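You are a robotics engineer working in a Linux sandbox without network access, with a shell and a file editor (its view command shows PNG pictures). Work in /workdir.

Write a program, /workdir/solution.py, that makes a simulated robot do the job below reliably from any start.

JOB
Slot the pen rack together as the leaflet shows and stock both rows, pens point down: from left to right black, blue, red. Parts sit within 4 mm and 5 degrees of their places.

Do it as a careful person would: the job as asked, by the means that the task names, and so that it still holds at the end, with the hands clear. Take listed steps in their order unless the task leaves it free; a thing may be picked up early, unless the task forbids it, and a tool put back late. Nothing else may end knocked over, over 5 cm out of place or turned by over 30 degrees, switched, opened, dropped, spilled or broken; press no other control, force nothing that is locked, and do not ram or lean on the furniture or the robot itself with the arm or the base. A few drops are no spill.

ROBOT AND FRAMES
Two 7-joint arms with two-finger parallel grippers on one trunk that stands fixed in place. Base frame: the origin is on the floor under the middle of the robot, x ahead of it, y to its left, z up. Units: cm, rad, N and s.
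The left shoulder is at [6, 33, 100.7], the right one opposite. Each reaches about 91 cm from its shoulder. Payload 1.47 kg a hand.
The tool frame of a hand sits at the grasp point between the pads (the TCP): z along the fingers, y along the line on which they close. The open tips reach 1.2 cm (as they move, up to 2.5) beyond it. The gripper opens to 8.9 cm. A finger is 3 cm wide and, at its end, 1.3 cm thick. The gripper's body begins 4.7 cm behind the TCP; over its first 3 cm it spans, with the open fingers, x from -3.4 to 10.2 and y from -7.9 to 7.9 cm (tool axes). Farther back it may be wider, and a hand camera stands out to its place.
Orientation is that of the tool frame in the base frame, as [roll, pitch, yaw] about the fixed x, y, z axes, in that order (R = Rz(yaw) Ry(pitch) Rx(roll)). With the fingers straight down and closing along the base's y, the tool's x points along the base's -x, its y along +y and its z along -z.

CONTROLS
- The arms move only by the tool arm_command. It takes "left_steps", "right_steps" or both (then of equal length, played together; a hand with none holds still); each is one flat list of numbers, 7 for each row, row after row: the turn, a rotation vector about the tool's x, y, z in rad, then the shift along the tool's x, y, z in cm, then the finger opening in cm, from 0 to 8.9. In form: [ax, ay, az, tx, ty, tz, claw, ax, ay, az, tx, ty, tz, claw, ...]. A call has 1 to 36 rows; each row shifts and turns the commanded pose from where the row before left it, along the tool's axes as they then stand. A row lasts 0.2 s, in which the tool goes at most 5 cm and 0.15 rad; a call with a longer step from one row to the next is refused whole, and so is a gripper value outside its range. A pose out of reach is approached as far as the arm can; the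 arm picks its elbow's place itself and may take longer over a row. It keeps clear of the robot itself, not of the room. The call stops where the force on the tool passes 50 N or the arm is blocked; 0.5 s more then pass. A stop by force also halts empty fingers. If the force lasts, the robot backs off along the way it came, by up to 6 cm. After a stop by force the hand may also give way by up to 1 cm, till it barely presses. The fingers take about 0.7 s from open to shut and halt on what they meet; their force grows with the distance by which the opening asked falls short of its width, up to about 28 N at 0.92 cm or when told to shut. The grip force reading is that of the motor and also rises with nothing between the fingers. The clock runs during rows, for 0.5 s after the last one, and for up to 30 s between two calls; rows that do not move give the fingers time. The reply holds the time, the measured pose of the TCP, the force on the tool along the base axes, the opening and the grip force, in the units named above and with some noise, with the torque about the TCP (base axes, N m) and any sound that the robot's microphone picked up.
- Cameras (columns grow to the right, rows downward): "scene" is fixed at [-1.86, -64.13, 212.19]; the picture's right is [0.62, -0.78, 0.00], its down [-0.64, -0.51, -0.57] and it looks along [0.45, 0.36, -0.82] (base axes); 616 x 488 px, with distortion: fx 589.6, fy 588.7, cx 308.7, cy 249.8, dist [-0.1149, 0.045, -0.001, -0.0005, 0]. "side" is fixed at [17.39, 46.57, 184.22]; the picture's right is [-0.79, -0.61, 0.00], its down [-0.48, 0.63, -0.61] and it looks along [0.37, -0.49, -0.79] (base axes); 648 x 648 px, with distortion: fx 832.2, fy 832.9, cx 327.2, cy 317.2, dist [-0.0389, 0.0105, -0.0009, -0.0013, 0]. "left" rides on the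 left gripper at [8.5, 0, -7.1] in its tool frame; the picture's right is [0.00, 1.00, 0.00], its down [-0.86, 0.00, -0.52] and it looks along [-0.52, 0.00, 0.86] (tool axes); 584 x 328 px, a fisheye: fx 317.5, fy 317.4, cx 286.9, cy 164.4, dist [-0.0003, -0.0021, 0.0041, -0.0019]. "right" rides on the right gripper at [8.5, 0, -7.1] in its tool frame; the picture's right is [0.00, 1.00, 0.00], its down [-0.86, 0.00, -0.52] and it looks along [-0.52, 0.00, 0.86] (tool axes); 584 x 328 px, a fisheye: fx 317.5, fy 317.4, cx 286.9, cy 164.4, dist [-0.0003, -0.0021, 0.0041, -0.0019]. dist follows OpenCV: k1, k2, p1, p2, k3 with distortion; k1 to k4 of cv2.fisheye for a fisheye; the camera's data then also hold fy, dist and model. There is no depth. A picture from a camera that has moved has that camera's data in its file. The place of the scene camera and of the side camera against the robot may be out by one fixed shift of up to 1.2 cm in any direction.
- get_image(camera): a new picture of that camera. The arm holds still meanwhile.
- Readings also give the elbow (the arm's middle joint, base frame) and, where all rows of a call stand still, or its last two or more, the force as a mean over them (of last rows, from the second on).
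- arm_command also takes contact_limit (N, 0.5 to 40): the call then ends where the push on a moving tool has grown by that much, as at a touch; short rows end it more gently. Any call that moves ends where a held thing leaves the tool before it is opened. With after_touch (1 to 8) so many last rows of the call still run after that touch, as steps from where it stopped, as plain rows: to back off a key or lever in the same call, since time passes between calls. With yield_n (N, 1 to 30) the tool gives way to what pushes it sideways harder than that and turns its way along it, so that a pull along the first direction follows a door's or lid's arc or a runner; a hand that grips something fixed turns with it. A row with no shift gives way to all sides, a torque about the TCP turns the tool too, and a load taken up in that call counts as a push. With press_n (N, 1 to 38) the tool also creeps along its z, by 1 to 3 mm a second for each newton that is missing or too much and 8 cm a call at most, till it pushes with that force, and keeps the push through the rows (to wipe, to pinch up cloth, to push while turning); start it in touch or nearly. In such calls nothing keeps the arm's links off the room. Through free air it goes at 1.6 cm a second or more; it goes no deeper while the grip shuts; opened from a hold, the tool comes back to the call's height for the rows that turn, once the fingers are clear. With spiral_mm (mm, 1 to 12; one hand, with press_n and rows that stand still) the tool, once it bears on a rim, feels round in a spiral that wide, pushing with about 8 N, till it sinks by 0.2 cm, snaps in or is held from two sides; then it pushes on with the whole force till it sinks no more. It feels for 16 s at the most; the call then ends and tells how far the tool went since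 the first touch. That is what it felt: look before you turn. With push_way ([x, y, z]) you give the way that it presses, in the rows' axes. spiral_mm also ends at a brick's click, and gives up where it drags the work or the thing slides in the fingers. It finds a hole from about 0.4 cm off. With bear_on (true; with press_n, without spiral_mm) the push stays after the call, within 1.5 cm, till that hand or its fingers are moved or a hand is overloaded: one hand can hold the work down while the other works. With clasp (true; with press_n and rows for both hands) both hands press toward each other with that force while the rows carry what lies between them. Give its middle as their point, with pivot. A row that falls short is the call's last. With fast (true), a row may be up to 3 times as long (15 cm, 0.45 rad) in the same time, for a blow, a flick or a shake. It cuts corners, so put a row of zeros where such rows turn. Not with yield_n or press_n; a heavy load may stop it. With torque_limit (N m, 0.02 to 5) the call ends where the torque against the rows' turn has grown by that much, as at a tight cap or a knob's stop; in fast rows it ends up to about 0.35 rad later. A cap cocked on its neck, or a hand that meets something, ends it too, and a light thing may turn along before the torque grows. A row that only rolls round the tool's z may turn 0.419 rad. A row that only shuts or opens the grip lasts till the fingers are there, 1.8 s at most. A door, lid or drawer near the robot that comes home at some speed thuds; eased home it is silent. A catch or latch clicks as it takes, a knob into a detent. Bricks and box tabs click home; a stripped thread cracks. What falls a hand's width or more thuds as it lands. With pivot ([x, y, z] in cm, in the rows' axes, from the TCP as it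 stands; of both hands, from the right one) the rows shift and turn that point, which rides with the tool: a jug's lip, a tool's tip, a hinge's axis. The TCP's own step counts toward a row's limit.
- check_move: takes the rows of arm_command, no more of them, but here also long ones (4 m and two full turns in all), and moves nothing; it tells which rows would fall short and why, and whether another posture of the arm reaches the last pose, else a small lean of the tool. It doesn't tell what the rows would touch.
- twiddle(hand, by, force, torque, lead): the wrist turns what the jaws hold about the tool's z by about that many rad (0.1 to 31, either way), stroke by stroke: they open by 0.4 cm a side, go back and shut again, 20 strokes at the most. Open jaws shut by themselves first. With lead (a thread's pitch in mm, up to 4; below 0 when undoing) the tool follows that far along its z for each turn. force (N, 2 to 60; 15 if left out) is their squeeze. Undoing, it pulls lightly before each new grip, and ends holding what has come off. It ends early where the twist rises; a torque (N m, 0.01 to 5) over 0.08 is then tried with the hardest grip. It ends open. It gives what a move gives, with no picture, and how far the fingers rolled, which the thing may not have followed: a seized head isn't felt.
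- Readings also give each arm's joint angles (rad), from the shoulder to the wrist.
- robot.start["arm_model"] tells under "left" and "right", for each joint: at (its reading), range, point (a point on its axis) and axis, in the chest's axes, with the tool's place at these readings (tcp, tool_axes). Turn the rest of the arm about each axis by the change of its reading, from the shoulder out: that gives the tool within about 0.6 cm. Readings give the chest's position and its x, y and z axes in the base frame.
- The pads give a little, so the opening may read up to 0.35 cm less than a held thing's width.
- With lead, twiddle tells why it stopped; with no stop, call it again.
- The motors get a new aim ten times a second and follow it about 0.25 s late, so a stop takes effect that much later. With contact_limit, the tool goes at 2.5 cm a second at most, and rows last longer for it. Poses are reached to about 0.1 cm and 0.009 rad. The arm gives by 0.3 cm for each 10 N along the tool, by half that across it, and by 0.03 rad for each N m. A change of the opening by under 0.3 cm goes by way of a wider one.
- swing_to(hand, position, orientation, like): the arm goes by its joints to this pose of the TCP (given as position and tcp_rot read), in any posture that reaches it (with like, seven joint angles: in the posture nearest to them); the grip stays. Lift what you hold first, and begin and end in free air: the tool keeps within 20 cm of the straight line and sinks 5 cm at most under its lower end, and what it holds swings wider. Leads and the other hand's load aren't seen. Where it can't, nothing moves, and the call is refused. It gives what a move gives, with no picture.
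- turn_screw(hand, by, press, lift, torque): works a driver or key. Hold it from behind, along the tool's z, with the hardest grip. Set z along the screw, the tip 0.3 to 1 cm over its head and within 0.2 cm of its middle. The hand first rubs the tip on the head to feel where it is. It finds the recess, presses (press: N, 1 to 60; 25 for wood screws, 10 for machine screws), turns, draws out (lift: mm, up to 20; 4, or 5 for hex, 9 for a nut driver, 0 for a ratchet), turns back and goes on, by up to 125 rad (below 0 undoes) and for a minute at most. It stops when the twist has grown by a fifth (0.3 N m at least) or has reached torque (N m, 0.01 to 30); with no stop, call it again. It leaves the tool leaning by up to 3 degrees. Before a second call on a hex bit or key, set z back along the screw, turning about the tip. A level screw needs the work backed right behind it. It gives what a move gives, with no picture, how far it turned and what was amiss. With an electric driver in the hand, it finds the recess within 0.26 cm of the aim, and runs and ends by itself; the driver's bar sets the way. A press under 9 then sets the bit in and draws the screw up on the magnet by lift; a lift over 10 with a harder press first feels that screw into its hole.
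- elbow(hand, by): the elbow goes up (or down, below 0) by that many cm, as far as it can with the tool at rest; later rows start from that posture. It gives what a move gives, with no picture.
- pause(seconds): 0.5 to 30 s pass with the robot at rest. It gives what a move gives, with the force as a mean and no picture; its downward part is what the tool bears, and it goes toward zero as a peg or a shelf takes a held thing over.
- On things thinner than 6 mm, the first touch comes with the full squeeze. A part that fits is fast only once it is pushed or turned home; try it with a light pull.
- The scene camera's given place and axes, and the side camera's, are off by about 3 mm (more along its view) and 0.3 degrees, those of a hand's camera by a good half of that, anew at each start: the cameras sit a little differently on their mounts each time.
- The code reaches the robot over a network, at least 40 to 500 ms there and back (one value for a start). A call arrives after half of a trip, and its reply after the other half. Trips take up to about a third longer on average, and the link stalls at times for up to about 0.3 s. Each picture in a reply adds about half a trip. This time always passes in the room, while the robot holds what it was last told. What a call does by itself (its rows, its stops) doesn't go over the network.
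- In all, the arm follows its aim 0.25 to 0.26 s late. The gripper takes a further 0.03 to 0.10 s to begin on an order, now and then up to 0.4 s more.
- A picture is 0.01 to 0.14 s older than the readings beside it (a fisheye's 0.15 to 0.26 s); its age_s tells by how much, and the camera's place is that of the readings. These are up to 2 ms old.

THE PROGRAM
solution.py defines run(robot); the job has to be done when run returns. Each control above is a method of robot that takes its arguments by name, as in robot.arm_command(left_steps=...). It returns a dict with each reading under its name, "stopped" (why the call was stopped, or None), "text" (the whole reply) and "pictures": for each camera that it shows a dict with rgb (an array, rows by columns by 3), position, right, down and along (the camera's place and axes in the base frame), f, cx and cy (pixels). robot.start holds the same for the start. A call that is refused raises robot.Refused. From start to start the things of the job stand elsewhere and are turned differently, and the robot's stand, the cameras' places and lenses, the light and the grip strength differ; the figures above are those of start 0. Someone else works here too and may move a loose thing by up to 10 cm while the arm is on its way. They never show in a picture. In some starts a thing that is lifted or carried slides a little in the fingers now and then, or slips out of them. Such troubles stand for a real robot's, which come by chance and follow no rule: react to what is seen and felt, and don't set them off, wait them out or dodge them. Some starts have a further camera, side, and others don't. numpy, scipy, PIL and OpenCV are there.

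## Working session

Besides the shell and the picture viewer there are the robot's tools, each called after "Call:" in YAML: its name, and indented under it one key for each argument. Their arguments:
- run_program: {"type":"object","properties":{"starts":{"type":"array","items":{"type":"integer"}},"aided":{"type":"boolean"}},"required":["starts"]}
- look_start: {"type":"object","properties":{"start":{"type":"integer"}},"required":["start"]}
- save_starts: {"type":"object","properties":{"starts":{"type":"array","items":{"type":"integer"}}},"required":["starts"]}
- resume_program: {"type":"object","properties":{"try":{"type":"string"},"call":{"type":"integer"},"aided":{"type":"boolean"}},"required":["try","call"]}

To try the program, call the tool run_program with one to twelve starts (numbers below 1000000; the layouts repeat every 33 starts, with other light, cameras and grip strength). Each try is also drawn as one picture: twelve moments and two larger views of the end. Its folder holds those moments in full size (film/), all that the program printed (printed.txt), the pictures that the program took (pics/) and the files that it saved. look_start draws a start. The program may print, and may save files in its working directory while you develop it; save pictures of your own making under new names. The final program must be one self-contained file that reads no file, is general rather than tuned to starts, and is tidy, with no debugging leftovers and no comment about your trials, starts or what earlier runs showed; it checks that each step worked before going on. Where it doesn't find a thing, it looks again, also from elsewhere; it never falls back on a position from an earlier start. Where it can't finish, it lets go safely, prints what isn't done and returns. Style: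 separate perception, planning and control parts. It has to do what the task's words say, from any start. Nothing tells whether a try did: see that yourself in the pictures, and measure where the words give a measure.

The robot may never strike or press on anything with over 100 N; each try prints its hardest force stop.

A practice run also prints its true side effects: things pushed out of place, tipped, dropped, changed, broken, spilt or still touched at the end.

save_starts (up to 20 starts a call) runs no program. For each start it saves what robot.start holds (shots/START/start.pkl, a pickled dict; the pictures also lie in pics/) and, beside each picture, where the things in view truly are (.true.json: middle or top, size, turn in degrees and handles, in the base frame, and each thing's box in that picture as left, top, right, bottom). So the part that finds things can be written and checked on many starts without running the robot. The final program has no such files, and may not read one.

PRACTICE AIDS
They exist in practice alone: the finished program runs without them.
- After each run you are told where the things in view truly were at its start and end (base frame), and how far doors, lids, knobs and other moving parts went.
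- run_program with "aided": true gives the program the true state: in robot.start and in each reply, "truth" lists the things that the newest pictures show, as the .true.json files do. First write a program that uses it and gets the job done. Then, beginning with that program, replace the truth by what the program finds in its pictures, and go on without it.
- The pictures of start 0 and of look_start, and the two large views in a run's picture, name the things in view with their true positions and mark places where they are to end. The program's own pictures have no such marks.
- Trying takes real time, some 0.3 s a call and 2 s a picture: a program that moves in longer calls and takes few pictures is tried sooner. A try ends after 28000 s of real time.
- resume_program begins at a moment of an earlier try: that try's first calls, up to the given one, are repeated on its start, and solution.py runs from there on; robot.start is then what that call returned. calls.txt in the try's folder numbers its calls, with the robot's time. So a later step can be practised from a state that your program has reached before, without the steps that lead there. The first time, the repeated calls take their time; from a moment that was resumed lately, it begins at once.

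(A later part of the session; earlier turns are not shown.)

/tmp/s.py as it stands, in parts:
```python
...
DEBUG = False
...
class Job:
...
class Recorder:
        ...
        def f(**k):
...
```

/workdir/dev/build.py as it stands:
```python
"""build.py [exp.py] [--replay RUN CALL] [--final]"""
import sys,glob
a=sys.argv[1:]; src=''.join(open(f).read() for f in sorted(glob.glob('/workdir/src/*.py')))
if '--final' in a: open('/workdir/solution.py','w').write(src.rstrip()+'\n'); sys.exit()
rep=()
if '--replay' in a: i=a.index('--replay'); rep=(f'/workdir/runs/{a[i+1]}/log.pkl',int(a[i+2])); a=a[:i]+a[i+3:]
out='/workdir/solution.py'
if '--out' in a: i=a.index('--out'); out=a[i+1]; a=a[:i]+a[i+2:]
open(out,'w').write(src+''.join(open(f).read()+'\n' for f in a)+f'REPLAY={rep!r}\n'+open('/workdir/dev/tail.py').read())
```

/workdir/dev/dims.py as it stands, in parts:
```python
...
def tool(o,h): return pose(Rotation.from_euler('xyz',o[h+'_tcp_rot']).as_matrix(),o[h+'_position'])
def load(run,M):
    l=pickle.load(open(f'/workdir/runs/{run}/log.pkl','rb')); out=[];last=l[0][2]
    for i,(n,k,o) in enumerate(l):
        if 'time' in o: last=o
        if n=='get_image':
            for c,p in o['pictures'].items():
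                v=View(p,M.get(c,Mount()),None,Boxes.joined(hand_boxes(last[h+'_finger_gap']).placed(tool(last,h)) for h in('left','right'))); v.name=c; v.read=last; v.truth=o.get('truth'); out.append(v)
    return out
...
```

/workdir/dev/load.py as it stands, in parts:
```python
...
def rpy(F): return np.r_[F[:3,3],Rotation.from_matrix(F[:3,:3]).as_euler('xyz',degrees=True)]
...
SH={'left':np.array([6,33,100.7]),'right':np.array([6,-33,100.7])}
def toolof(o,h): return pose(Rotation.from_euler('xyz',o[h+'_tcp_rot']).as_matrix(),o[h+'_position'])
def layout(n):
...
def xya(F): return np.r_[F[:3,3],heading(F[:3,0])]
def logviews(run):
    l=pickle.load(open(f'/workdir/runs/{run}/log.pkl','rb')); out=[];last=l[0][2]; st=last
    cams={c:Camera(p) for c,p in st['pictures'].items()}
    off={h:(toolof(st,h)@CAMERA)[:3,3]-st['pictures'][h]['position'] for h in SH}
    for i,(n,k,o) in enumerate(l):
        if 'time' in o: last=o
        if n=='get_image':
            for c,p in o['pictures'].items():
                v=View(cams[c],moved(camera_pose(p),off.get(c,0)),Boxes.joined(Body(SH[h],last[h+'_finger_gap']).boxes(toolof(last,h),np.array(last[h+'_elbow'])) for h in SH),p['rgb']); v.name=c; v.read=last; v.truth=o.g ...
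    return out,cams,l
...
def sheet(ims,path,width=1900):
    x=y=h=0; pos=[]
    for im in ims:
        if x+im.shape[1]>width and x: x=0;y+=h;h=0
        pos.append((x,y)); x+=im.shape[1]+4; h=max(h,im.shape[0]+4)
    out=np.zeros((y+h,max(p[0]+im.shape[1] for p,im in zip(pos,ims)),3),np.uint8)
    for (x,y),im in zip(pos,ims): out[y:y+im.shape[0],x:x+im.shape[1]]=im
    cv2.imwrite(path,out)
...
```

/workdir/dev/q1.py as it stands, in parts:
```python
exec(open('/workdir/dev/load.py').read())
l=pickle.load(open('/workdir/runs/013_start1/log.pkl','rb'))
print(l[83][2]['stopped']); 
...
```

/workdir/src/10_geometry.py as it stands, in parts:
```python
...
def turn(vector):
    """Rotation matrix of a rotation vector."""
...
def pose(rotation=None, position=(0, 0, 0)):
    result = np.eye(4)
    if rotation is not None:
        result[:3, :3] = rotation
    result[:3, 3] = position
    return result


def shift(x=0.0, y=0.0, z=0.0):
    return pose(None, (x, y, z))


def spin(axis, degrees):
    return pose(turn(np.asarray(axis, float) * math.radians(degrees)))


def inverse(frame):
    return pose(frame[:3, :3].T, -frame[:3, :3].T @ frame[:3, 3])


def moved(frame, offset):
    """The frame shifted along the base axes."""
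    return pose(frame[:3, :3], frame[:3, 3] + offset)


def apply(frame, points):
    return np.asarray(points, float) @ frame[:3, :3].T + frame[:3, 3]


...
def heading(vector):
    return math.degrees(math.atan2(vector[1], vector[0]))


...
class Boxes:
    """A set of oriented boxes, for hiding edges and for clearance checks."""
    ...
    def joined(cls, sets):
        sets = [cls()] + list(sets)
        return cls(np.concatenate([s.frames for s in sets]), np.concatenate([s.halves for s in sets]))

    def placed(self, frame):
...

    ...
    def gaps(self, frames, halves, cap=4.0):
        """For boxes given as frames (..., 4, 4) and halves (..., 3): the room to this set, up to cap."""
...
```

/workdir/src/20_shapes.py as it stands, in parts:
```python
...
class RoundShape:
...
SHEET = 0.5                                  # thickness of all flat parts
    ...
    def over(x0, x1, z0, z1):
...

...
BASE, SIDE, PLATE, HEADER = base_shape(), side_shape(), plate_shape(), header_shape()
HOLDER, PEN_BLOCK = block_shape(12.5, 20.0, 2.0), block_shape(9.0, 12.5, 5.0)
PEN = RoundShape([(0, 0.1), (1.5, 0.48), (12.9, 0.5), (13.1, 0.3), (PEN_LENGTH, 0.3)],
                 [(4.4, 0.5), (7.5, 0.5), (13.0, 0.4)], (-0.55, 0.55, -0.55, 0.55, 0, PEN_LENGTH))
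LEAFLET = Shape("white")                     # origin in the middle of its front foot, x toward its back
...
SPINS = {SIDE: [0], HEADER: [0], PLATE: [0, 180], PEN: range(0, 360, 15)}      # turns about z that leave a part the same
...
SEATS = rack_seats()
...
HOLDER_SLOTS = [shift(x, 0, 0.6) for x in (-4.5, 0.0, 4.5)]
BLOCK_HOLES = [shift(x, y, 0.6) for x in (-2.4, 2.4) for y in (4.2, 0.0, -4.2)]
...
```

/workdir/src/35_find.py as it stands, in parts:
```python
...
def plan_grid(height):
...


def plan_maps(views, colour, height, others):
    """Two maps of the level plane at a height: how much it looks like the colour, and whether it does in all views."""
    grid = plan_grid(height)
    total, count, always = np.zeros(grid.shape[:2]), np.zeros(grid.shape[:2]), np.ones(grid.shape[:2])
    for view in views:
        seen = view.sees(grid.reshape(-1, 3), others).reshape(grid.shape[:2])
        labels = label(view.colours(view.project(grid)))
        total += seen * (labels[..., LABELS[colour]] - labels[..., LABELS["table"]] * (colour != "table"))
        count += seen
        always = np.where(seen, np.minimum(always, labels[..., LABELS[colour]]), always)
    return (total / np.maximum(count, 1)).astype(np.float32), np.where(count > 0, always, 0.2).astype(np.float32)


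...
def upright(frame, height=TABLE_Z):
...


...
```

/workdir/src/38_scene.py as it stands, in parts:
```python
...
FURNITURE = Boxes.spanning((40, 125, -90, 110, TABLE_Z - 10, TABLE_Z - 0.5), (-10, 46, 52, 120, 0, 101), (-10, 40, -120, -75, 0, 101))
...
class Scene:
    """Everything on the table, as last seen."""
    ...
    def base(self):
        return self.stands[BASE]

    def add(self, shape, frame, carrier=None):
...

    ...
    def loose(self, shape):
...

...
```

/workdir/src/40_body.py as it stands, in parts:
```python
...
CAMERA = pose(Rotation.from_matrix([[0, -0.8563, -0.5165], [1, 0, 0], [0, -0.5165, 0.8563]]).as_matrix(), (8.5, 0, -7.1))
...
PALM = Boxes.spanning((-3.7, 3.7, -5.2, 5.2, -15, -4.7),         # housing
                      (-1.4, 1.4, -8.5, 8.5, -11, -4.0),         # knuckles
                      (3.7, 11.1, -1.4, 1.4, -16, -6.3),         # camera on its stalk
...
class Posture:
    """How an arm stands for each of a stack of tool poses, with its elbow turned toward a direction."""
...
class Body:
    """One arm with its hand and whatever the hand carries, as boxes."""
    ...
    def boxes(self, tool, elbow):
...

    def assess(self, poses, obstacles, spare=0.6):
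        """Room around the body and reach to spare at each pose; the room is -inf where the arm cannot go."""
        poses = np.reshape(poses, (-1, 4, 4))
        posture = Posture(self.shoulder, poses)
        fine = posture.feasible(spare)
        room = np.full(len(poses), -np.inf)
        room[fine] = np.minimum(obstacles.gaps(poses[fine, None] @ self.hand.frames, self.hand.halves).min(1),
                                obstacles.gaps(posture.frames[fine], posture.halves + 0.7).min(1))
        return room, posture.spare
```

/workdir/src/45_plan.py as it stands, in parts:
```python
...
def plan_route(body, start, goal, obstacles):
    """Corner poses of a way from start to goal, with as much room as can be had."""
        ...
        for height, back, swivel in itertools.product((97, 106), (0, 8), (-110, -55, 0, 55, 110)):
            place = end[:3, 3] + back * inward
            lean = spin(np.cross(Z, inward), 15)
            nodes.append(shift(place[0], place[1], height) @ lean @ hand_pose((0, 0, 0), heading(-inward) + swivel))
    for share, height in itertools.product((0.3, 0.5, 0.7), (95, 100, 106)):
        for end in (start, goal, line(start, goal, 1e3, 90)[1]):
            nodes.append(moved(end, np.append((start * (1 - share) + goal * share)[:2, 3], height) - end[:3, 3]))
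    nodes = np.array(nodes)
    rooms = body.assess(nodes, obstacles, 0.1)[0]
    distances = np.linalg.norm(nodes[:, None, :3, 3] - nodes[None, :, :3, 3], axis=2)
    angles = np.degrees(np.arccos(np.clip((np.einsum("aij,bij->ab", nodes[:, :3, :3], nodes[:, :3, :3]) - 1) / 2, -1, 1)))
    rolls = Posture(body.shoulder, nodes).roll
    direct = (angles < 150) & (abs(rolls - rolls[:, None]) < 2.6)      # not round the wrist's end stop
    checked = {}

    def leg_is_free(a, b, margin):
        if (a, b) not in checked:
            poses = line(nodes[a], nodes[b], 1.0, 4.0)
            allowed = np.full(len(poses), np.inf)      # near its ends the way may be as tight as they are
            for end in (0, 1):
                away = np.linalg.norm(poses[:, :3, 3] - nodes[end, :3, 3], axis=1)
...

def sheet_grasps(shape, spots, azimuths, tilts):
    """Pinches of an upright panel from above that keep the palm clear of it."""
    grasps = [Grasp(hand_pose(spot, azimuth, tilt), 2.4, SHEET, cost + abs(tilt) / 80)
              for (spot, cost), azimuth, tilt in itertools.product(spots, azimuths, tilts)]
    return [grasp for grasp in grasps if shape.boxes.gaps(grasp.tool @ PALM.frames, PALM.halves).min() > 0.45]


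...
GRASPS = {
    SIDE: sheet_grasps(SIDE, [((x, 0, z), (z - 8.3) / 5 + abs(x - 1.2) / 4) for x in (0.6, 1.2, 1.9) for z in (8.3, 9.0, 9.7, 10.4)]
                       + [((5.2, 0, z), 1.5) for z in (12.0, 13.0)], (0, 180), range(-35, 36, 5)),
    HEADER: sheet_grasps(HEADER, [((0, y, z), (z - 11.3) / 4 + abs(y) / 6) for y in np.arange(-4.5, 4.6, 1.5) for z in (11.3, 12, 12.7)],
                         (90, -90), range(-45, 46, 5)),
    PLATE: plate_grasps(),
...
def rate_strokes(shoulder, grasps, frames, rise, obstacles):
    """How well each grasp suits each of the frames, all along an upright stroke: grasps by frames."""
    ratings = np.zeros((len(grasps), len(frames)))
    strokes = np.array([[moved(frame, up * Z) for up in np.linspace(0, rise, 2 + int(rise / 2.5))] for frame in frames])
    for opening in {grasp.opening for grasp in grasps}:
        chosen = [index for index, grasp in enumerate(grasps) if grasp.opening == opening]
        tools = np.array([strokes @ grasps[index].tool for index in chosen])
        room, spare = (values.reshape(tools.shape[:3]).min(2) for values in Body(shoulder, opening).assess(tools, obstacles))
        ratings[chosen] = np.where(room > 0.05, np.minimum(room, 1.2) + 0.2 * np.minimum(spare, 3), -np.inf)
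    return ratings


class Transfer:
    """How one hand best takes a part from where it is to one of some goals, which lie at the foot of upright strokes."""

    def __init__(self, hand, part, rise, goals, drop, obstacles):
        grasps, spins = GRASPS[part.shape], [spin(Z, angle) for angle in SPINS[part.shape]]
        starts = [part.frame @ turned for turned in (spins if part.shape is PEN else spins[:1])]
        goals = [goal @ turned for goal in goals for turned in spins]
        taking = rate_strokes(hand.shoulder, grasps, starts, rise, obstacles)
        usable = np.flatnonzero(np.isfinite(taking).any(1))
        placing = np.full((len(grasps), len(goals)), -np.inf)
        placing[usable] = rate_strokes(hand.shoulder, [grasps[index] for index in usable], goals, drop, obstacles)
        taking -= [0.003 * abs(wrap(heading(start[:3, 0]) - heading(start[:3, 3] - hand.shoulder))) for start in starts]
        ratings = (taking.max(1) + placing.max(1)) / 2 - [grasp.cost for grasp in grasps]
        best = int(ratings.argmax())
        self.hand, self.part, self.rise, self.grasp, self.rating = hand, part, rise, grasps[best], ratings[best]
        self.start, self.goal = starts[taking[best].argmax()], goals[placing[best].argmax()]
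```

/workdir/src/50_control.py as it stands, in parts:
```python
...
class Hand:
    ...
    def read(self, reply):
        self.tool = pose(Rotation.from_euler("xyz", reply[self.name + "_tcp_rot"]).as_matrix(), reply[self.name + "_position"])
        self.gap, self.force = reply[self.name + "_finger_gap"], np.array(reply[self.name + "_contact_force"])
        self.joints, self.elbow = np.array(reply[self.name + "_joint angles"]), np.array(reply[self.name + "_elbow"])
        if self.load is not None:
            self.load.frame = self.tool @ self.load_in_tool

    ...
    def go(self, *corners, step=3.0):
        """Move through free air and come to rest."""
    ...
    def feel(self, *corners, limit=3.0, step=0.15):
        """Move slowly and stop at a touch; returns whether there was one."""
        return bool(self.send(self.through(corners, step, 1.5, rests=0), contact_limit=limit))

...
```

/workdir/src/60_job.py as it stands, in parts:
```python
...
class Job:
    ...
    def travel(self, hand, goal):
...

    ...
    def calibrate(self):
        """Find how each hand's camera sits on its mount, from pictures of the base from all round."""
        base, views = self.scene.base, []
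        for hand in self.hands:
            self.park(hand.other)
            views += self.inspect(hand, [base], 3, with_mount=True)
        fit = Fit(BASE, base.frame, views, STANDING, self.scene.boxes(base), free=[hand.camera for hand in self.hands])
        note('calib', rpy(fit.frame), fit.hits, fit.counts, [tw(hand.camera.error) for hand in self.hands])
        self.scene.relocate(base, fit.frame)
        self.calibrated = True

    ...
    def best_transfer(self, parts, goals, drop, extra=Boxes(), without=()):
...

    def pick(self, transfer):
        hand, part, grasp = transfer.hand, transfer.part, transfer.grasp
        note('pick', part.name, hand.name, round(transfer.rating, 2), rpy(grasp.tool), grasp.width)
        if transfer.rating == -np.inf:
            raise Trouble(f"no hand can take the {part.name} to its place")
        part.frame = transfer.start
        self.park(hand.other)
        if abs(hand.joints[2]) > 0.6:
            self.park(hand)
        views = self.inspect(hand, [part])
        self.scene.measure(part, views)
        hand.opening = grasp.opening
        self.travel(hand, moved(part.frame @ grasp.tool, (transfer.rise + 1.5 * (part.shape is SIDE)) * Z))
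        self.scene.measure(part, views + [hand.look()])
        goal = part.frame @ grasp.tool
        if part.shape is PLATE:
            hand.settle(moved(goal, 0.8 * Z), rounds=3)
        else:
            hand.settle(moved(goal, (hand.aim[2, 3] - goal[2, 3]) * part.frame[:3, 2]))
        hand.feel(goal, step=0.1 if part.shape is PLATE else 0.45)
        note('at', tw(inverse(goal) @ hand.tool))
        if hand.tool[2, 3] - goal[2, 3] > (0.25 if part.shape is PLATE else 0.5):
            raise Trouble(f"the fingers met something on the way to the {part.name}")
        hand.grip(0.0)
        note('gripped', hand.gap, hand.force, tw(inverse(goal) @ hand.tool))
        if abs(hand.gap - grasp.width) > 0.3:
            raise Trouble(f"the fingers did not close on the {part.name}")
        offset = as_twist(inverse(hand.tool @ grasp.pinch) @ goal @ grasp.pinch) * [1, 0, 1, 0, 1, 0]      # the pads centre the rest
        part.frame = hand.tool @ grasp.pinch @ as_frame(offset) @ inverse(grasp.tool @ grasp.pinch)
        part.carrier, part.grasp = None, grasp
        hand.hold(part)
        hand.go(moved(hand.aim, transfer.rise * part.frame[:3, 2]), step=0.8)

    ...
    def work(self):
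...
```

```bash
cd /workdir && cat > dev/p1.py <<'E'
"""Offline: ratings of all transfers in all layouts."""
exec(open('/workdir/dev/load.py').read())
B=pickle.load(open('/workdir/v/bases.pkl','rb'))
class H:
    def __init__(s,n): s.name=n; s.shoulder=SH[n]; s.side=1 if n=='left' else -1
def scene_of(n):
    L,T=layout(n); S=Scene()
    b=L['base'][0] if L['base'] else shift(61+5*round((B[n][0][0,3]-61)/5),2+5*round((B[n][0][1,3]-2)/5),74)
    S.stands[BASE]=S.add(BASE,b)
    hd=L['header']; ho=S.stands[HOLDER]=S.add(HOLDER,hd@shift(-4.85,0,-.6))
    S.add(HEADER,ho.frame@HOLDER_SLOTS[2]@spin(Y,3),ho)
    for s,a in zip(HOLDER_SLOTS,(90,-90)): S.add(SIDE,ho.frame@s@spin(Z,a),ho)
    P=np.array([p[:3,3] for p in L['pens']]); c=P.mean(0)
    if L['block']: bl=L['block'][0]
    else: bl=min((shift(c[0],c[1],74)@spin(Z,a) for a in range(-89,90)),key=lambda F:sum(np.linalg.norm(np.array([(F@h)[:3,3] for h in BLOCK_HOLES])-p,axis=1).min() for p in P))
    bk=S.stands[PEN_BLOCK]=S.add(PEN_BLOCK,bl)
    for h,c in zip(BLOCK_HOLES,'red black blue blue red black'.split()): S.add(PEN,bl@h,bk).colour=c
    for p in L['plates']: S.add(PLATE,p)
    S.add(LEAFLET,B[n][1])
    return S
def one(n):
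    J=Job.__new__(Job); J.hands=H('left'),H('right'); S=J.scene=scene_of(n); t=time.process_time(); out=f'{n:2d} '
    for seat in SEATS:
        parts=[p for p in S.loose(seat.shape) if p.colour==seat.colour]; home=S.base.frame@seat.frame
        tr=J.best_transfer(parts,[home],seat.clear+1.2); g=rpy(tr.grasp.tool); r=''
        if tr.rating>-9:
            body=Body(tr.hand.shoulder,tr.grasp.width,tr.part.shape.boxes.placed(inverse(tr.grasp.tool)))
            try: r=len(plan_route(body,moved(tr.start@tr.grasp.tool,tr.rise*Z),moved(tr.goal@tr.grasp.tool,(seat.clear+1.2)*Z),Boxes.joined([FURNITURE,S.boxes(tr.part)])))
            except Trouble: r='X'
        out+=f' {tr.hand.name[0]}{tr.rating:4.1f}/{r}'+(f'({g[0]:.0f},{g[2]:.0f})' if seat.shape is SIDE else '')+(' |' if seat.name[:5] in('right','back ','heade') else '')
        tr.part.frame,tr.part.seat,tr.part.carrier=tr.goal,seat,S.base
    return out+f' cpu {time.process_time()-t:.0f}'
if __name__=='__main__':
    import multiprocessing as mp
    with mp.get_context('fork').Pool(2) as P:
        for s in P.imap(one,[int(a) for a in sys.argv[1:]] or range(33)): print(s,flush=True)
E
OMP_NUM_THREADS=1 timeout 570 python3 dev/p1.py 2>&1 | tail -40 | cut -c1-200
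```

```text
 0  l 1.2/3(1,10) l 0.3/4(1,10) | r 0.9/3 r 0.7/3 | r 0.8/2 | r 1.3/2 r 1.0/3 r 1.2/2 r 1.6/3 r 1.2/2 r 1.4/2 cpu 8
 1  l 1.2/2(1,8) l 0.8/4(1,10) | r 1.4/3 l 0.7/4 | l 1.6/2 | r 1.5/3 r 0.9/3 r 0.9/3 r 1.7/2 r 1.2/2 r 1.4/2 cpu 9
 2  l 1.2/2(1,8) l 0.8/3(1,10) | r 1.5/4 l 1.0/3 | l 1.3/2 | r 1.5/3 r 0.9/3 l 1.0/2 l 1.7/2 r 1.1/2 r 1.3/2 cpu 8
 3  l 0.8/2(1,10) l 1.3/3(1,8) | r 1.6/3 r 1.1/3 | l 1.6/2 | r 1.3/3 r 0.9/2 l 1.0/2 r 1.7/2 r 1.1/2 r 1.3/2 cpu 9
 4  l 1.2/2(1,8) l 0.8/3(1,10) | l-inf/ l-inf/ | l 1.4/2 | r 1.4/3 r 1.0/3 l 1.0/2 l 1.7/2 r 1.1/2 r 1.3/2 cpu 7
 5  l 1.2/2(1,8) l 0.0/3(5,13) | l 1.3/3 l-inf/ | l 1.5/2 | r 1.3/3 r 1.0/3 l 1.0/2 l 1.7/2 r 1.1/3 r 1.3/2 cpu 9
 6  l 1.3/3(1,10) l-0.0/3(5,13) | l-inf/ l-inf/ | l 1.1/2 | r 1.4/3 r 1.0/3 r 0.8/3 r 1.6/3 r 0.9/3 r 1.4/2 cpu 8
 7  l 1.2/2(1,8) l 0.3/4(1,10) | r 1.2/3 r 1.0/X | l 1.1/2 | r 1.3/3 r 0.9/3 l 0.8/2 r 1.7/2 r 1.0/2 r 1.3/2 cpu 7
 8  l 1.3/2(1,8) l 0.8/4(1,10) | r 1.6/3 r 1.1/3 | l-inf/ | r 1.4/3 r 0.9/2 r 0.9/2 r 1.7/2 r 1.1/2 r 1.4/2 cpu 7
 9  l 1.3/3(1,8) l 0.8/3(1,10) | l 1.5/4 l 1.7/3 | l 1.8/2 | r 1.5/2 r 1.0/3 r 0.9/2 r 1.7/2 r 1.1/3 r 1.3/2 cpu 9
10  l 1.2/2(1,8) l-0.1/3(5,13) | l 0.9/3 l-inf/ | l 1.3/2 | r 1.3/3 r 1.0/3 l 1.0/2 r 1.7/2 r 1.1/2 r 1.3/2 cpu 7
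11  l 1.1/2(1,10) l-0.4/4(5,13) | r 1.0/4 r 0.5/3 | l 0.6/2 | r 1.3/3 r 0.9/3 l 0.9/2 r 1.7/3 r 0.8/2 r 1.3/2 cpu 7
12  l 1.2/2(1,8) l 0.9/3(1,10) | l 1.6/3 l 1.1/3 | l 1.7/2 | r 1.3/3 r 0.9/3 l 1.0/2 r 1.7/2 l 1.2/2 r 1.4/2 cpu 9
13  l 1.3/3(1,10) l-0.1/3(5,13) | r 1.6/3 r 1.1/3 | l 1.5/2 | r 1.4/3 r 0.9/3 l 0.9/2 r 1.7/2 r 0.7/2 r 1.3/2 cpu 9
14  l 0.8/3(1,10) l 0.8/3(1,10) | l 1.6/3 l 0.7/3 | l 1.6/2 | r 1.3/3 r 0.9/3 l 1.0/2 r 1.7/2 r 1.0/2 r 1.3/2 cpu 9
15  l 1.2/2(1,8) l 0.9/3(1,10) | l 1.5/3 l 1.1/3 | l 1.6/2 | r 1.4/3 r 0.9/2 l 1.0/2 r 1.7/2 r 1.1/3 r 1.4/2 cpu 8
16  l 1.2/2(1,8) l-0.1/3(1,10) | r 1.4/3 l-inf/ | l 1.2/2 | r 1.3/3 r 0.9/3 l 1.0/2 r 1.7/2 r 1.0/2 r 1.3/2 cpu 8
17  l 1.3/3(1,8) l 0.8/4(1,10) | l 1.5/3 l 0.8/3 | l 1.8/2 | r 1.4/3 r 1.0/3 l 1.0/2 r 1.7/2 l 1.2/2 l 1.4/2 cpu 9
18  l 1.2/2(1,8) l 0.1/3(5,13) | r 1.0/3 r 0.9/3 | l 1.6/2 | r 1.4/3 r 0.9/3 l 0.9/2 r 1.7/2 r 0.7/2 r 1.3/2 cpu 8
19  l 1.2/2(1,8) l 0.1/3(1,10) | r 1.6/3 r 1.3/3 | l 1.5/2 | r 1.3/3 r 0.9/2 l 0.9/2 r 1.7/2 r 0.9/2 r 1.3/2 cpu 8
20  l 1.2/3(1,10) l 0.7/3(1,10) | l 1.6/3 l 1.1/3 | l 1.7/2 | r 1.3/3 r 1.0/2 l 0.9/2 r 1.7/2 r 1.0/3 r 1.3/2 cpu 8
21  l 1.3/3(1,10) l 0.4/4(1,10) | r 1.0/3 r 0.6/3 | r 1.0/2 | r 1.3/3 r 0.9/2 l 0.9/2 r 1.7/2 r 1.0/2 r 1.3/2 cpu 8
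22  l 1.2/2(1,8) l 0.3/3(1,10) | l-inf/ l 1.0/3 | l 1.4/2 | r 1.4/3 r 1.0/3 l 1.0/2 r 1.7/2 r 1.1/2 l 1.3/2 cpu 8
23  l 1.2/2(1,10) l 0.7/3(1,10) | r 1.7/3 r 1.0/3 | l 1.5/2 | r 1.4/3 r 0.9/2 r 0.9/3 r 1.6/2 r 1.2/3 r 1.3/2 cpu 9
24  l 1.2/2(1,8) l-0.1/3(5,13) | r 0.8/4 r 0.6/3 | l 1.1/2 | r 1.4/3 r 0.9/3 l 1.0/2 r 1.7/2 r 1.0/2 r 1.3/2 cpu 7
25  l 1.2/2(1,8) l 0.7/3(1,10) | r 1.4/3 r 0.6/3 | l 1.6/2 | r 1.3/3 r 0.9/3 l 1.0/2 r 1.7/2 r 1.1/2 r 1.4/2 cpu 9
26  l 1.2/2(1,8) l 0.4/3(1,10) | r 1.6/4 r 0.9/3 | l 1.4/2 | r 1.4/3 r 0.9/3 l 1.0/2 r 1.7/2 l 1.1/2 r 1.3/2 cpu 9
27  l 1.2/2(1,8) l 0.3/4(1,10) | r 1.4/3 r 1.6/3 | l 1.3/2 | r 1.3/2 r 1.0/3 r 1.2/2 r 1.6/3 r 1.1/2 r 1.3/3 cpu 8
28  l 1.3/3(1,10) l 0.8/3(1,10) | l 1.5/3 l 0.8/3 | l 1.8/2 | r 1.4/3 r 1.0/3 l 1.0/2 r 1.7/2 l 1.2/2 r 1.4/2 cpu 10
29  l 1.2/2(1,8) l 0.5/3(1,10) | l 1.0/3 l 0.8/3 | l 1.1/2 | r 1.3/3 r 0.9/3 r 0.8/3 r 1.6/2 r 1.2/3 r 1.4/2 cpu 10
30  l 1.2/3(1,10) l 0.4/4(1,10) | l 1.7/3 r 1.2/3 | l 1.6/2 | r 1.3/3 r 0.9/3 l 1.0/2 r 1.7/2 r 1.0/2 r 1.4/2 cpu 11
31  l 1.3/2(1,8) l 0.8/3(1,10) | r 1.4/4 l 0.9/3 | l-inf/ | r 1.4/3 r 0.9/2 l 1.0/2 r 1.7/2 l 1.1/2 r 1.4/2 cpu 10
32  l 1.2/3(1,8) l 0.5/3(1,10) | r 1.4/3 r 1.1/3 | l 1.4/2 | r 1.4/3 r 0.9/3 l 1.0/2 r 1.7/2 l 1.1/2 r 1.3/2 cpu 11
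```

```bash
cd /workdir && python3 - <<'E'
def sub(path, old, new):
    s=open(path).read(); assert s.count(old)==1, (path, s.count(old), old[:60]); open(path,'w').write(s.replace(old,new))
sub('src/40_body.py',"(-1.4, 1.4, -8.5, 8.5, -11, -4.0),         # knuckles","(-1.3, 1.3, -7.6, 7.6, -11, -4.4),         # knuckles\n                      (-1.3, 1.3, -8.5, 8.5, -9, -5.3),")
sub('src/45_plan.py',"+ [((5.2, 0, z), 1.5) for z in (12.0, 13.0)]","+ [((1.65, 0, 11.0), 0.9), ((5.2, 0, 12.5), 1.8)]")
E
cat > dev/p2.py <<'E'
__name__='x'
exec(open('/workdir/dev/p1.py').read())
ims=[]
for n in (8,31,7,4,6,11,13,22):
    S=scene_of(n); im=np.full((480,620,3),255,np.uint8); px=lambda p:np.c_[310-p[:,1]*5.5,480-(p[:,0]-35)*5.5].astype(np.int32)
    for t in S.things:
        b=t.boxes
        for F,h in zip(b.frames,b.halves):
            c=apply(F,np.array(list(itertools.product((-1,1),repeat=3)))*h); cv2.polylines(im,[cv2.convexHull(px(c))],True,(0,0,0))
    for x in range(40,120,10): cv2.putText(im,str(x),(0,int(480-(x-35)*5.5)),0,.4,(255,0,0))
    for y in range(-50,51,10): cv2.putText(im,str(y),(int(310-y*5.5)-8,475),0,.4,(255,0,0))
    cv2.putText(im,str(n),(30,30),0,1,(0,0,255)); ims.append(im)
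    if n in (8,31):
        hd=S.loose(HEADER)[0]
        for p,seat in zip(S.loose(SIDE)+S.loose(PLATE),SEATS): p.frame=S.base.frame@seat.frame
        ob=Boxes.joined([FURNITURE,S.boxes(hd)])
        for h in SH:
            a=rate_strokes(SH[h],GRASPS[HEADER],[hd.frame],3,ob)[:,0]; b=rate_strokes(SH[h],GRASPS[HEADER],[S.base.frame@SEATS[4].frame],5.4,ob)[:,0]
            print(n,h,xya(hd.frame),np.isfinite(a).sum(),np.isfinite(b).sum(),len(a))
            for nm,v in(('take',a),('put',b)): print(nm,sorted({(int(round(heading(g.tool[:3,0]))),int(round(np.degrees(np.arcsin(g.tool[2,0]))))) for g,r in zip(GRASPS[HEADER],v) if r>-9}))
sheet(ims,'v/a.png')
E
python3 dev/p2.py | cut -c1-420
```

```text
8 left [76.35 23.64 74.6  -7.  ] 0 320 670
take []
put [(-90, -5), (-90, 0), (-90, 5), (-90, 10), (-90, 15), (-90, 20), (-90, 25), (-90, 30), (-90, 35), (-90, 40), (-90, 45), (90, -45), (90, -40), (90, -35), (90, -30), (90, -25), (90, -20), (90, -15), (90, -10), (90, -5), (90, 0), (90, 5)]
8 right [76.35 23.64 74.6  -7.  ] 0 254 670
take []
put [(-90, -45), (-90, -40), (-90, -35), (-90, -30), (-90, -25), (-90, -20), (-90, -15), (-90, -10), (-90, -5), (-90, 0), (90, 0), (90, 5), (90, 10), (90, 15), (90, 20), (90, 25), (90, 30), (90, 35), (90, 40), (90, 45)]
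31 left [ 75.59  26.46  74.6  -27.  ] 259 320 670
take [(-90, -45), (-90, -40), (-90, -35), (-90, -30), (-90, -25), (-90, -20), (-90, -15), (-90, -10), (-90, -5), (-90, 0), (90, 0), (90, 5), (90, 10), (90, 15), (90, 20), (90, 25), (90, 30), (90, 35), (90, 40), (90, 45)]
put [(-90, -5), (-90, 0), (-90, 5), (-90, 10), (-90, 15), (-90, 20), (-90, 25), (-90, 30), (-90, 35), (-90, 40), (-90, 45), (90, -45), (90, -40), (90, -35), (90, -30), (90, -25), (90, -20), (90, -15), (90, -10), (90, -5), (90, 0), (90, 5)]
31 right [ 75.59  26.46  74.6  -27.  ] 0 254 670
take []
put [(-90, -45), (-90, -40), (-90, -35), (-90, -30), (-90, -25), (-90, -20), (-90, -15), (-90, -10), (-90, -5), (-90, 0), (90, 0), (90, 5), (90, 10), (90, 15), (90, 20), (90, 25), (90, 30), (90, 35), (90, 40), (90, 45)]
```

View /workdir/v/a.png

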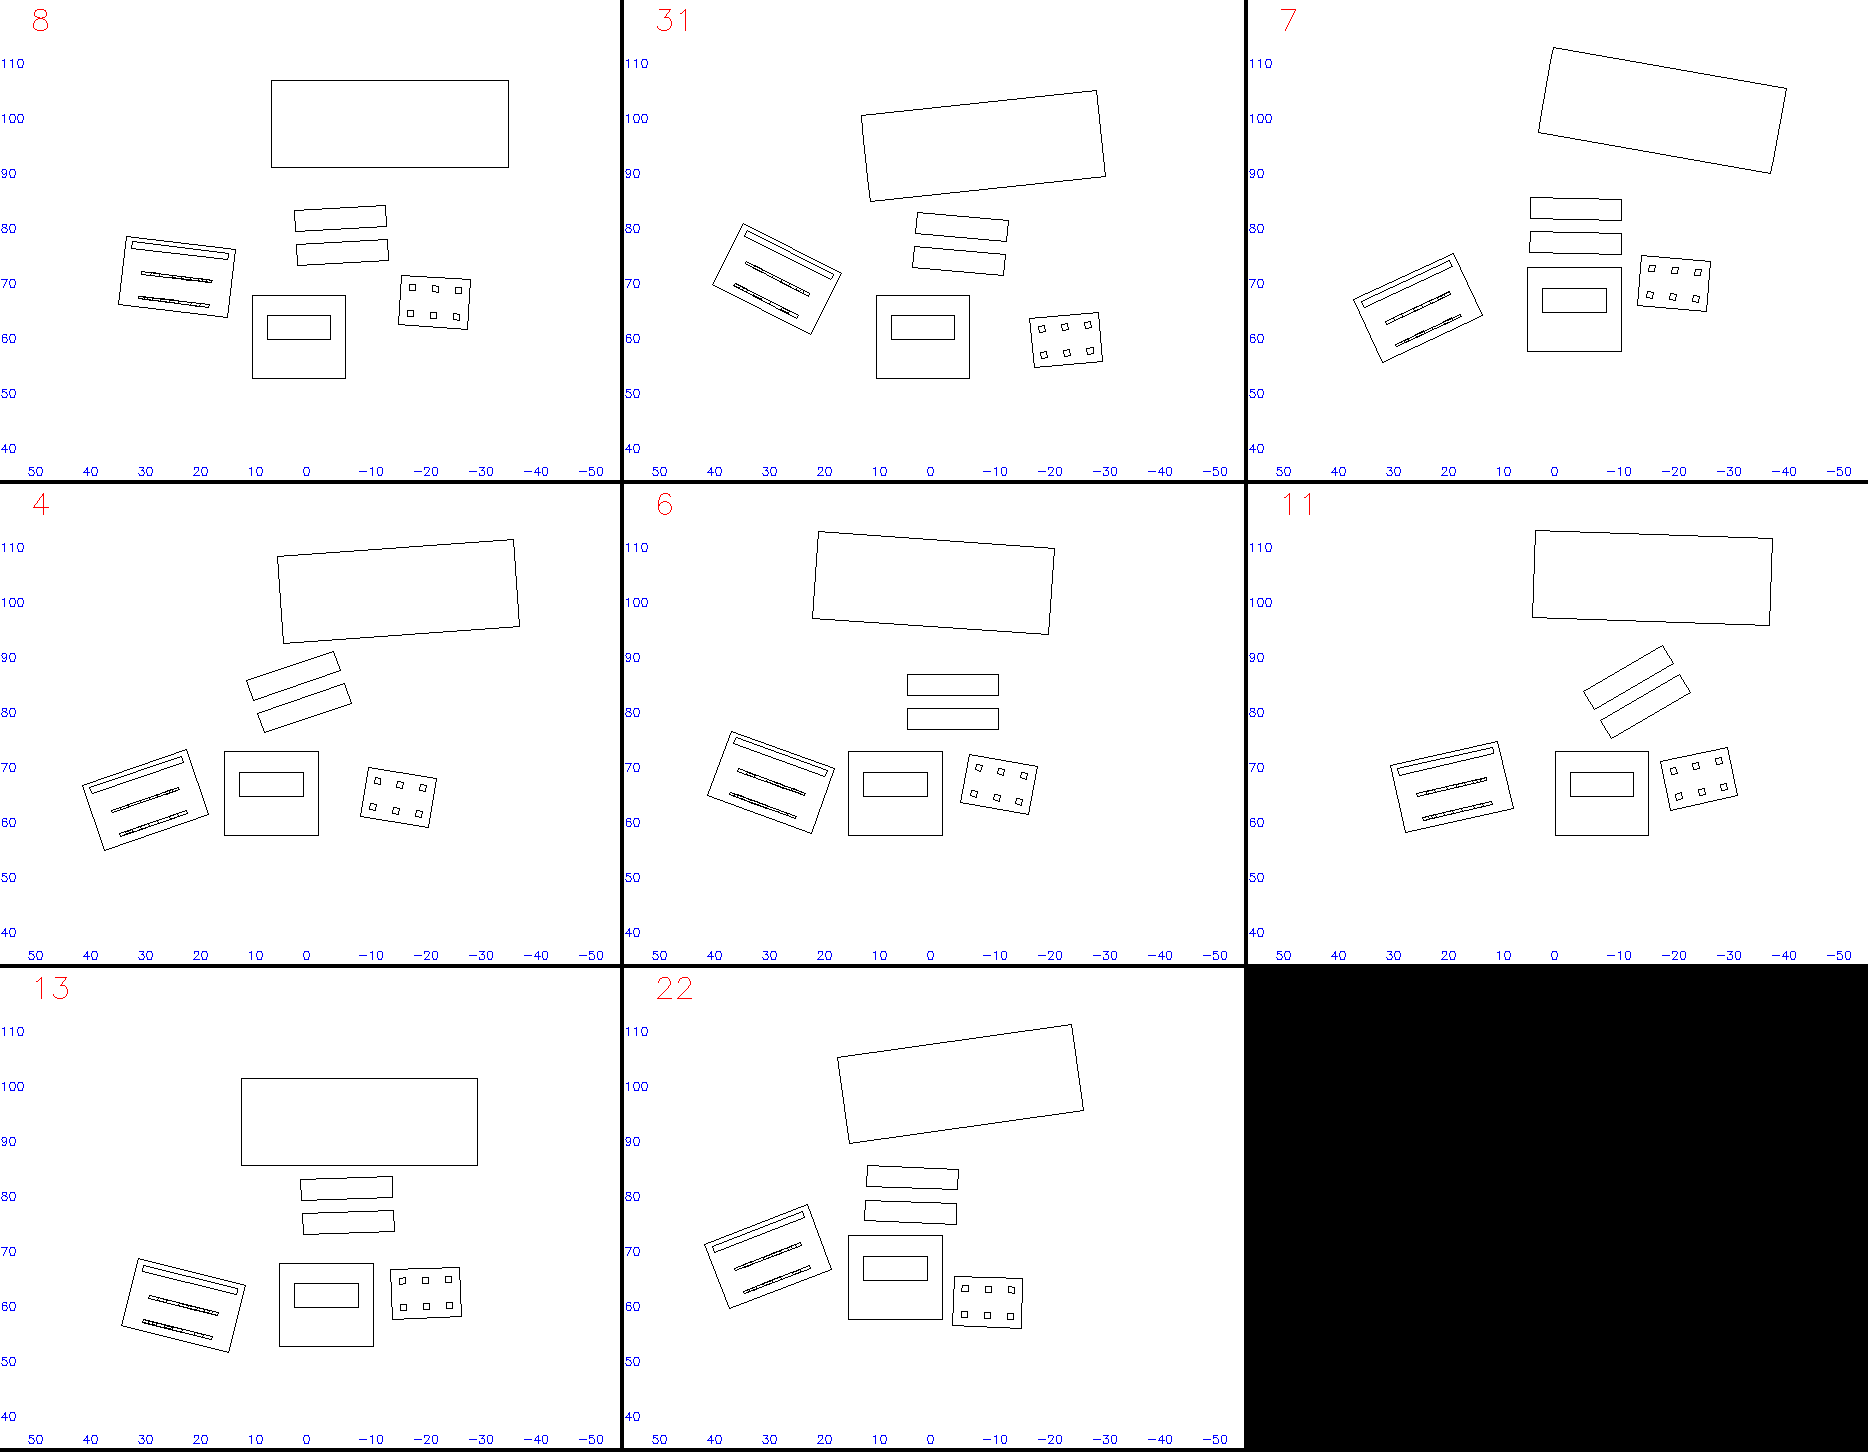

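```bash
cd /workdir && python3 - <<'E'
def sub(path, old, new):
    s=open(path).read(); assert s.count(old)==1, (path, s.count(old), old[:60]); open(path,'w').write(s.replace(old,new))
def cut(path, a, b, new):
    s=open(path).read(); i=s.index(a); j=s.index(b,i) if b else len(s); open(path,'w').write(s[:i]+new+s[j:])
p='src/45_plan.py'
sub(p,"def sheet_grasps(shape, spots, azimuths, tilts):","def sheet_grasps(shape, spots, azimuths, tilts, opening):")
sub(p,"tilt), 2.4, SHEET, cost","tilt), opening, SHEET, cost")
sub(p,"(0, 180), range(-35, 36, 5)),","(0, 180), range(-35, 36, 5), 2.4),")
sub(p,"(90, -90), range(-45, 46, 5)),","(90, -90), range(-45, 46, 5), 6.0),")
cut(p,'class Transfer:',None,'''def ways_to_take(part):
    """Turns of a part as it is gripped, each with its cost: a pen looks the same all round, and the
    closing fingers stand the header up in its slot or lean it over."""
    if part.shape is HEADER:
        straight = pose(part.frame[:3, :3].T @ upright(part.frame)[:3, :3])
        return [(straight @ spin(Y, lean), abs(lean) / 8) for lean in (0, -2, -4, 2, 4)]
    return [(spin(Z, angle), 0.0) for angle in (SPINS[PEN] if part.shape is PEN else [0])]


class Transfer:
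    """How one hand best takes a part from where it is to one of some goals, which lie at the foot of upright strokes."""

    def __init__(self, hand, part, rise, goals, drop, obstacles):
        grasps, (turns, costs) = GRASPS[part.shape], zip(*ways_to_take(part))
        goals = [goal @ spin(Z, angle) for goal in goals for angle in SPINS[part.shape]]
        taking = rate_strokes(hand.shoulder, grasps, part.frame @ turns, rise, obstacles) - costs
        usable = np.flatnonzero(np.isfinite(taking).any(1))
        placing = np.full((len(grasps), len(goals)), -np.inf)
        placing[usable] = rate_strokes(hand.shoulder, [grasps[index] for index in usable], goals, drop, obstacles)
        ratings = (taking.max(1) + placing.max(1)) / 2 - [grasp.cost for grasp in grasps]
        best = int(ratings.argmax())
        self.hand, self.part, self.rise, self.grasp, self.rating = hand, part, rise, grasps[best], ratings[best]
        self.way, self.goal = int(taking[best].argmax()), goals[placing[best].argmax()]

    @property
    def tool(self):
        """The tool pose for the grasp, by where the part is now known to be."""
        return self.part.frame @ ways_to_take(self.part)[self.way][0] @ self.grasp.tool
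''')
sub(p,'''        room, spare = (values.reshape(tools.shape[:3]).min(2) for values in Body(shoulder, opening).assess(tools, obstacles))
        ratings[chosen] = np.where(room > 0.05, np.minimum(room, 1.2) + 0.2 * np.minimum(spare, 3), -np.inf)
''','''        room, posture = Body(shoulder, opening).assess(tools, obstacles)
        ease = np.minimum(room, 1.2) + 0.2 * np.minimum(posture.spare, 3) - 0.1 * abs(posture.roll)
        ratings[chosen] = np.where(room > 0.05, ease, -np.inf).reshape(tools.shape[:3]).min(2)
''')
sub(p,"    rooms = body.assess(nodes, obstacles, 0.1)[0]\n","    rooms, posture = body.assess(nodes, obstacles, 0.1)\n")
sub(p,"    rolls = Posture(body.shoulder, nodes).roll\n    direct = (angles < 150) & (abs(rolls - rolls[:, None]) < 2.6)  ","    direct = (angles < 150) & (abs(posture.roll - posture.roll[:, None]) < 2.6)  ")
sub('src/40_body.py',"return room, posture.spare","return room, posture")
sub('src/40_body.py',"Room around the body and reach to spare at each pose; the room is -inf where the arm cannot go.","The room around the body at each pose, -inf where the arm cannot go, and the postures.")
p='src/60_job.py'
sub(p,"        part.frame = transfer.start\n","")
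sub(p,"self.travel(hand, moved(part.frame @ grasp.tool, (transfer.rise","self.travel(hand, moved(transfer.tool, (transfer.rise")
sub(p,"        goal = part.frame @ grasp.tool\n","        goal = transfer.tool\n        up = Z if part.shape is PLATE else (goal @ inverse(grasp.tool))[:3, 2]\n")
sub(p,"(hand.aim[2, 3] - goal[2, 3]) * part.frame[:3, 2])","(hand.aim[2, 3] - goal[2, 3]) * up)")
sub(p,"transfer.rise * part.frame[:3, 2])","transfer.rise * up)")
sub('dev/p1.py',"tr.start@tr.grasp.tool","tr.tool")
E
cat > dev/dry.py <<'E'
"""Offline dry run of the whole job with an ideal robot and ideal sight: dry.py [layouts]"""
_n=__name__; __name__='x'
exec(open('/workdir/dev/p1.py').read())
import traceback,copy
START=pickle.load(open('/workdir/runs/013_start1/log.pkl','rb'))[0][2]
class Fake:
    Refused=type('Refused',(Exception,),{})
    def __init__(s): s.start=START; s.T={h:toolof(START,h) for h in SH}; s.gap={h:8.9 for h in SH}; s.t=0; s.width=0; s.pics=0; s.calls=0
    def reply(s):
        o={'stopped':None,'text':''}; s.calls+=1
        for h,T in s.T.items():
            P=Posture(SH[h],T[None]); e=(3*P.frames[0,2,:3,3]-SH[h])/2
            o.update({h+'_position':T[:3,3],h+'_tcp_rot':Rotation.from_matrix(T[:3,:3]).as_euler('xyz'),h+'_finger_gap':s.gap[h],h+'_contact_force':np.zeros(3),h+'_joint angles':np.zeros(7),h+'_elbow':e})
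        return o
    def arm_command(s,**k):
        for h in SH:
            for r in np.reshape(k.get(h+'_steps',[]),(-1,7)):
                assert np.linalg.norm(r[:3])<=.15 and np.linalg.norm(r[3:6])<=5
                s.T[h]=s.T[h]@pose(turn(r[:3]),r[3:6]); s.gap[h]=r[6] or s.width; s.t+=max(.2,np.linalg.norm(r[3:6])/2.5*('contact_limit' in k))
        s.t+=.8; return s.reply()
    def swing_to(s,hand,position,orientation,like): s.T[hand]=pose(Rotation.from_euler('xyz',orientation).as_matrix(),position); s.t+=3; return s.reply()
    def check_move(s,**k): return {'text':''}
    def pause(s,**k): return s.reply()
    def get_image(s,camera):
        C=s.T[camera]@CAMERA; s.pics+=1
        return {'pictures':{camera:dict(START['pictures'][camera],position=C[:3,3],right=C[:3,0],down=C[:3,1],along=C[:3,2])}}
LOG=[]
def note(*a):
    if a[0]=='pick': LOG.append(f'{a[1][:2]}:{a[2][0]}{a[3]:.1f}')
    if globals().get('DEBUG'): print(*a)
def dry(n):
    R=Fake(); J=Job(R); S=J.scene=scene_of(n); LOG.clear(); t=time.process_time()
    for h in J.hands: h.camera_offset=0
    S.measure=lambda *a,**k:None; S.survey=S.take_stock=lambda *a,**k:None; J.calibrated=True
    rest=S.loose(PLATE)[0].frame.copy(); rest[:3,3]=np.mean([p.frame[:3,3] for p in S.loose(PLATE)],0); rest[2,3]=74
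    def maps(views,colour,height,others):
        g=plan_grid(74.2); F=np.array([shift(*p) for p in g.reshape(-1,3)])
        ok=Boxes.joined([others,Boxes([rest],[(5.6,5.7,1)])]).gaps(F,np.zeros(3),1.0).reshape(g.shape[:2])>.5
        return None,ok&(g[...,0]>45)&(g[...,1]>-44)&(g[...,1]<52)
    globals()['plan_maps']=maps
    pk=J.pick
    def pick(tr): R.width=tr.grasp.width; pk(tr)
    J.pick=pick; r='ok'
    try: J.work()
    except Exception as e: r=repr(e)+' '+' '.join(f.name for f in traceback.extract_tb(e.__traceback__)[2:])
    if globals().get('DEBUG') and r!='ok': traceback.print_exc()
    return f'{n:2d} {r} sim {R.t:.0f} cpu {time.process_time()-t:.0f} pics {R.pics} calls {R.calls} '+' '.join(LOG)
if _n=='__main__':
    import multiprocessing as mp; dry.__module__='__main__'; N=[int(a) for a in sys.argv[1:]] or range(33); DEBUG=False
    with mp.get_context('fork').Pool(2) as P:
        for s in P.imap(dry,N): print(s,flush=True)
E
OMP_NUM_THREADS=1 timeout 570 python3 dev/dry.py 1 8 4 7 2>&1 | tail -40 | cut -c1-250
```

```text
 1 ok sim 518 cpu 32 pics 79 calls 212 si:l1.3 si:l0.8 ho:r1.3 ho:l0.7 he:l1.5 pe:r1.4 pe:r1.2 pe:r1.0 pe:r1.7 pe:r1.2 pe:r1.4
 8 ok sim 531 cpu 26 pics 79 calls 213 si:l1.3 si:l0.8 ho:r1.5 ho:r1.1 he:l1.2 pe:r1.4 pe:r1.1 pe:r1.0 pe:r1.7 pe:r1.2 pe:r1.4
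 4 ok sim 588 cpu 26 pics 87 calls 241 ho:l0.9 ho:l0.4 si:l1.3 si:l0.8 ho:l1.3 ho:l1.4 he:l1.2 pe:r1.4 pe:r1.1 pe:r1.0 pe:r1.7 pe:r1.2 pe:r1.4
 7 Blocked('there is no free way for the arm') fill travel plan_route sim 215 cpu 11 pics 34 calls 82 si:l1.3 si:l0.3 ho:r1.1 ho:r1.1
```

```bash
cd /workdir && python3 dev/build.py && (OMP_NUM_THREADS=1 nohup python3 dev/dry.py > /tmp/dry.txt 2>&1 &)
```

```text
(no output)
```

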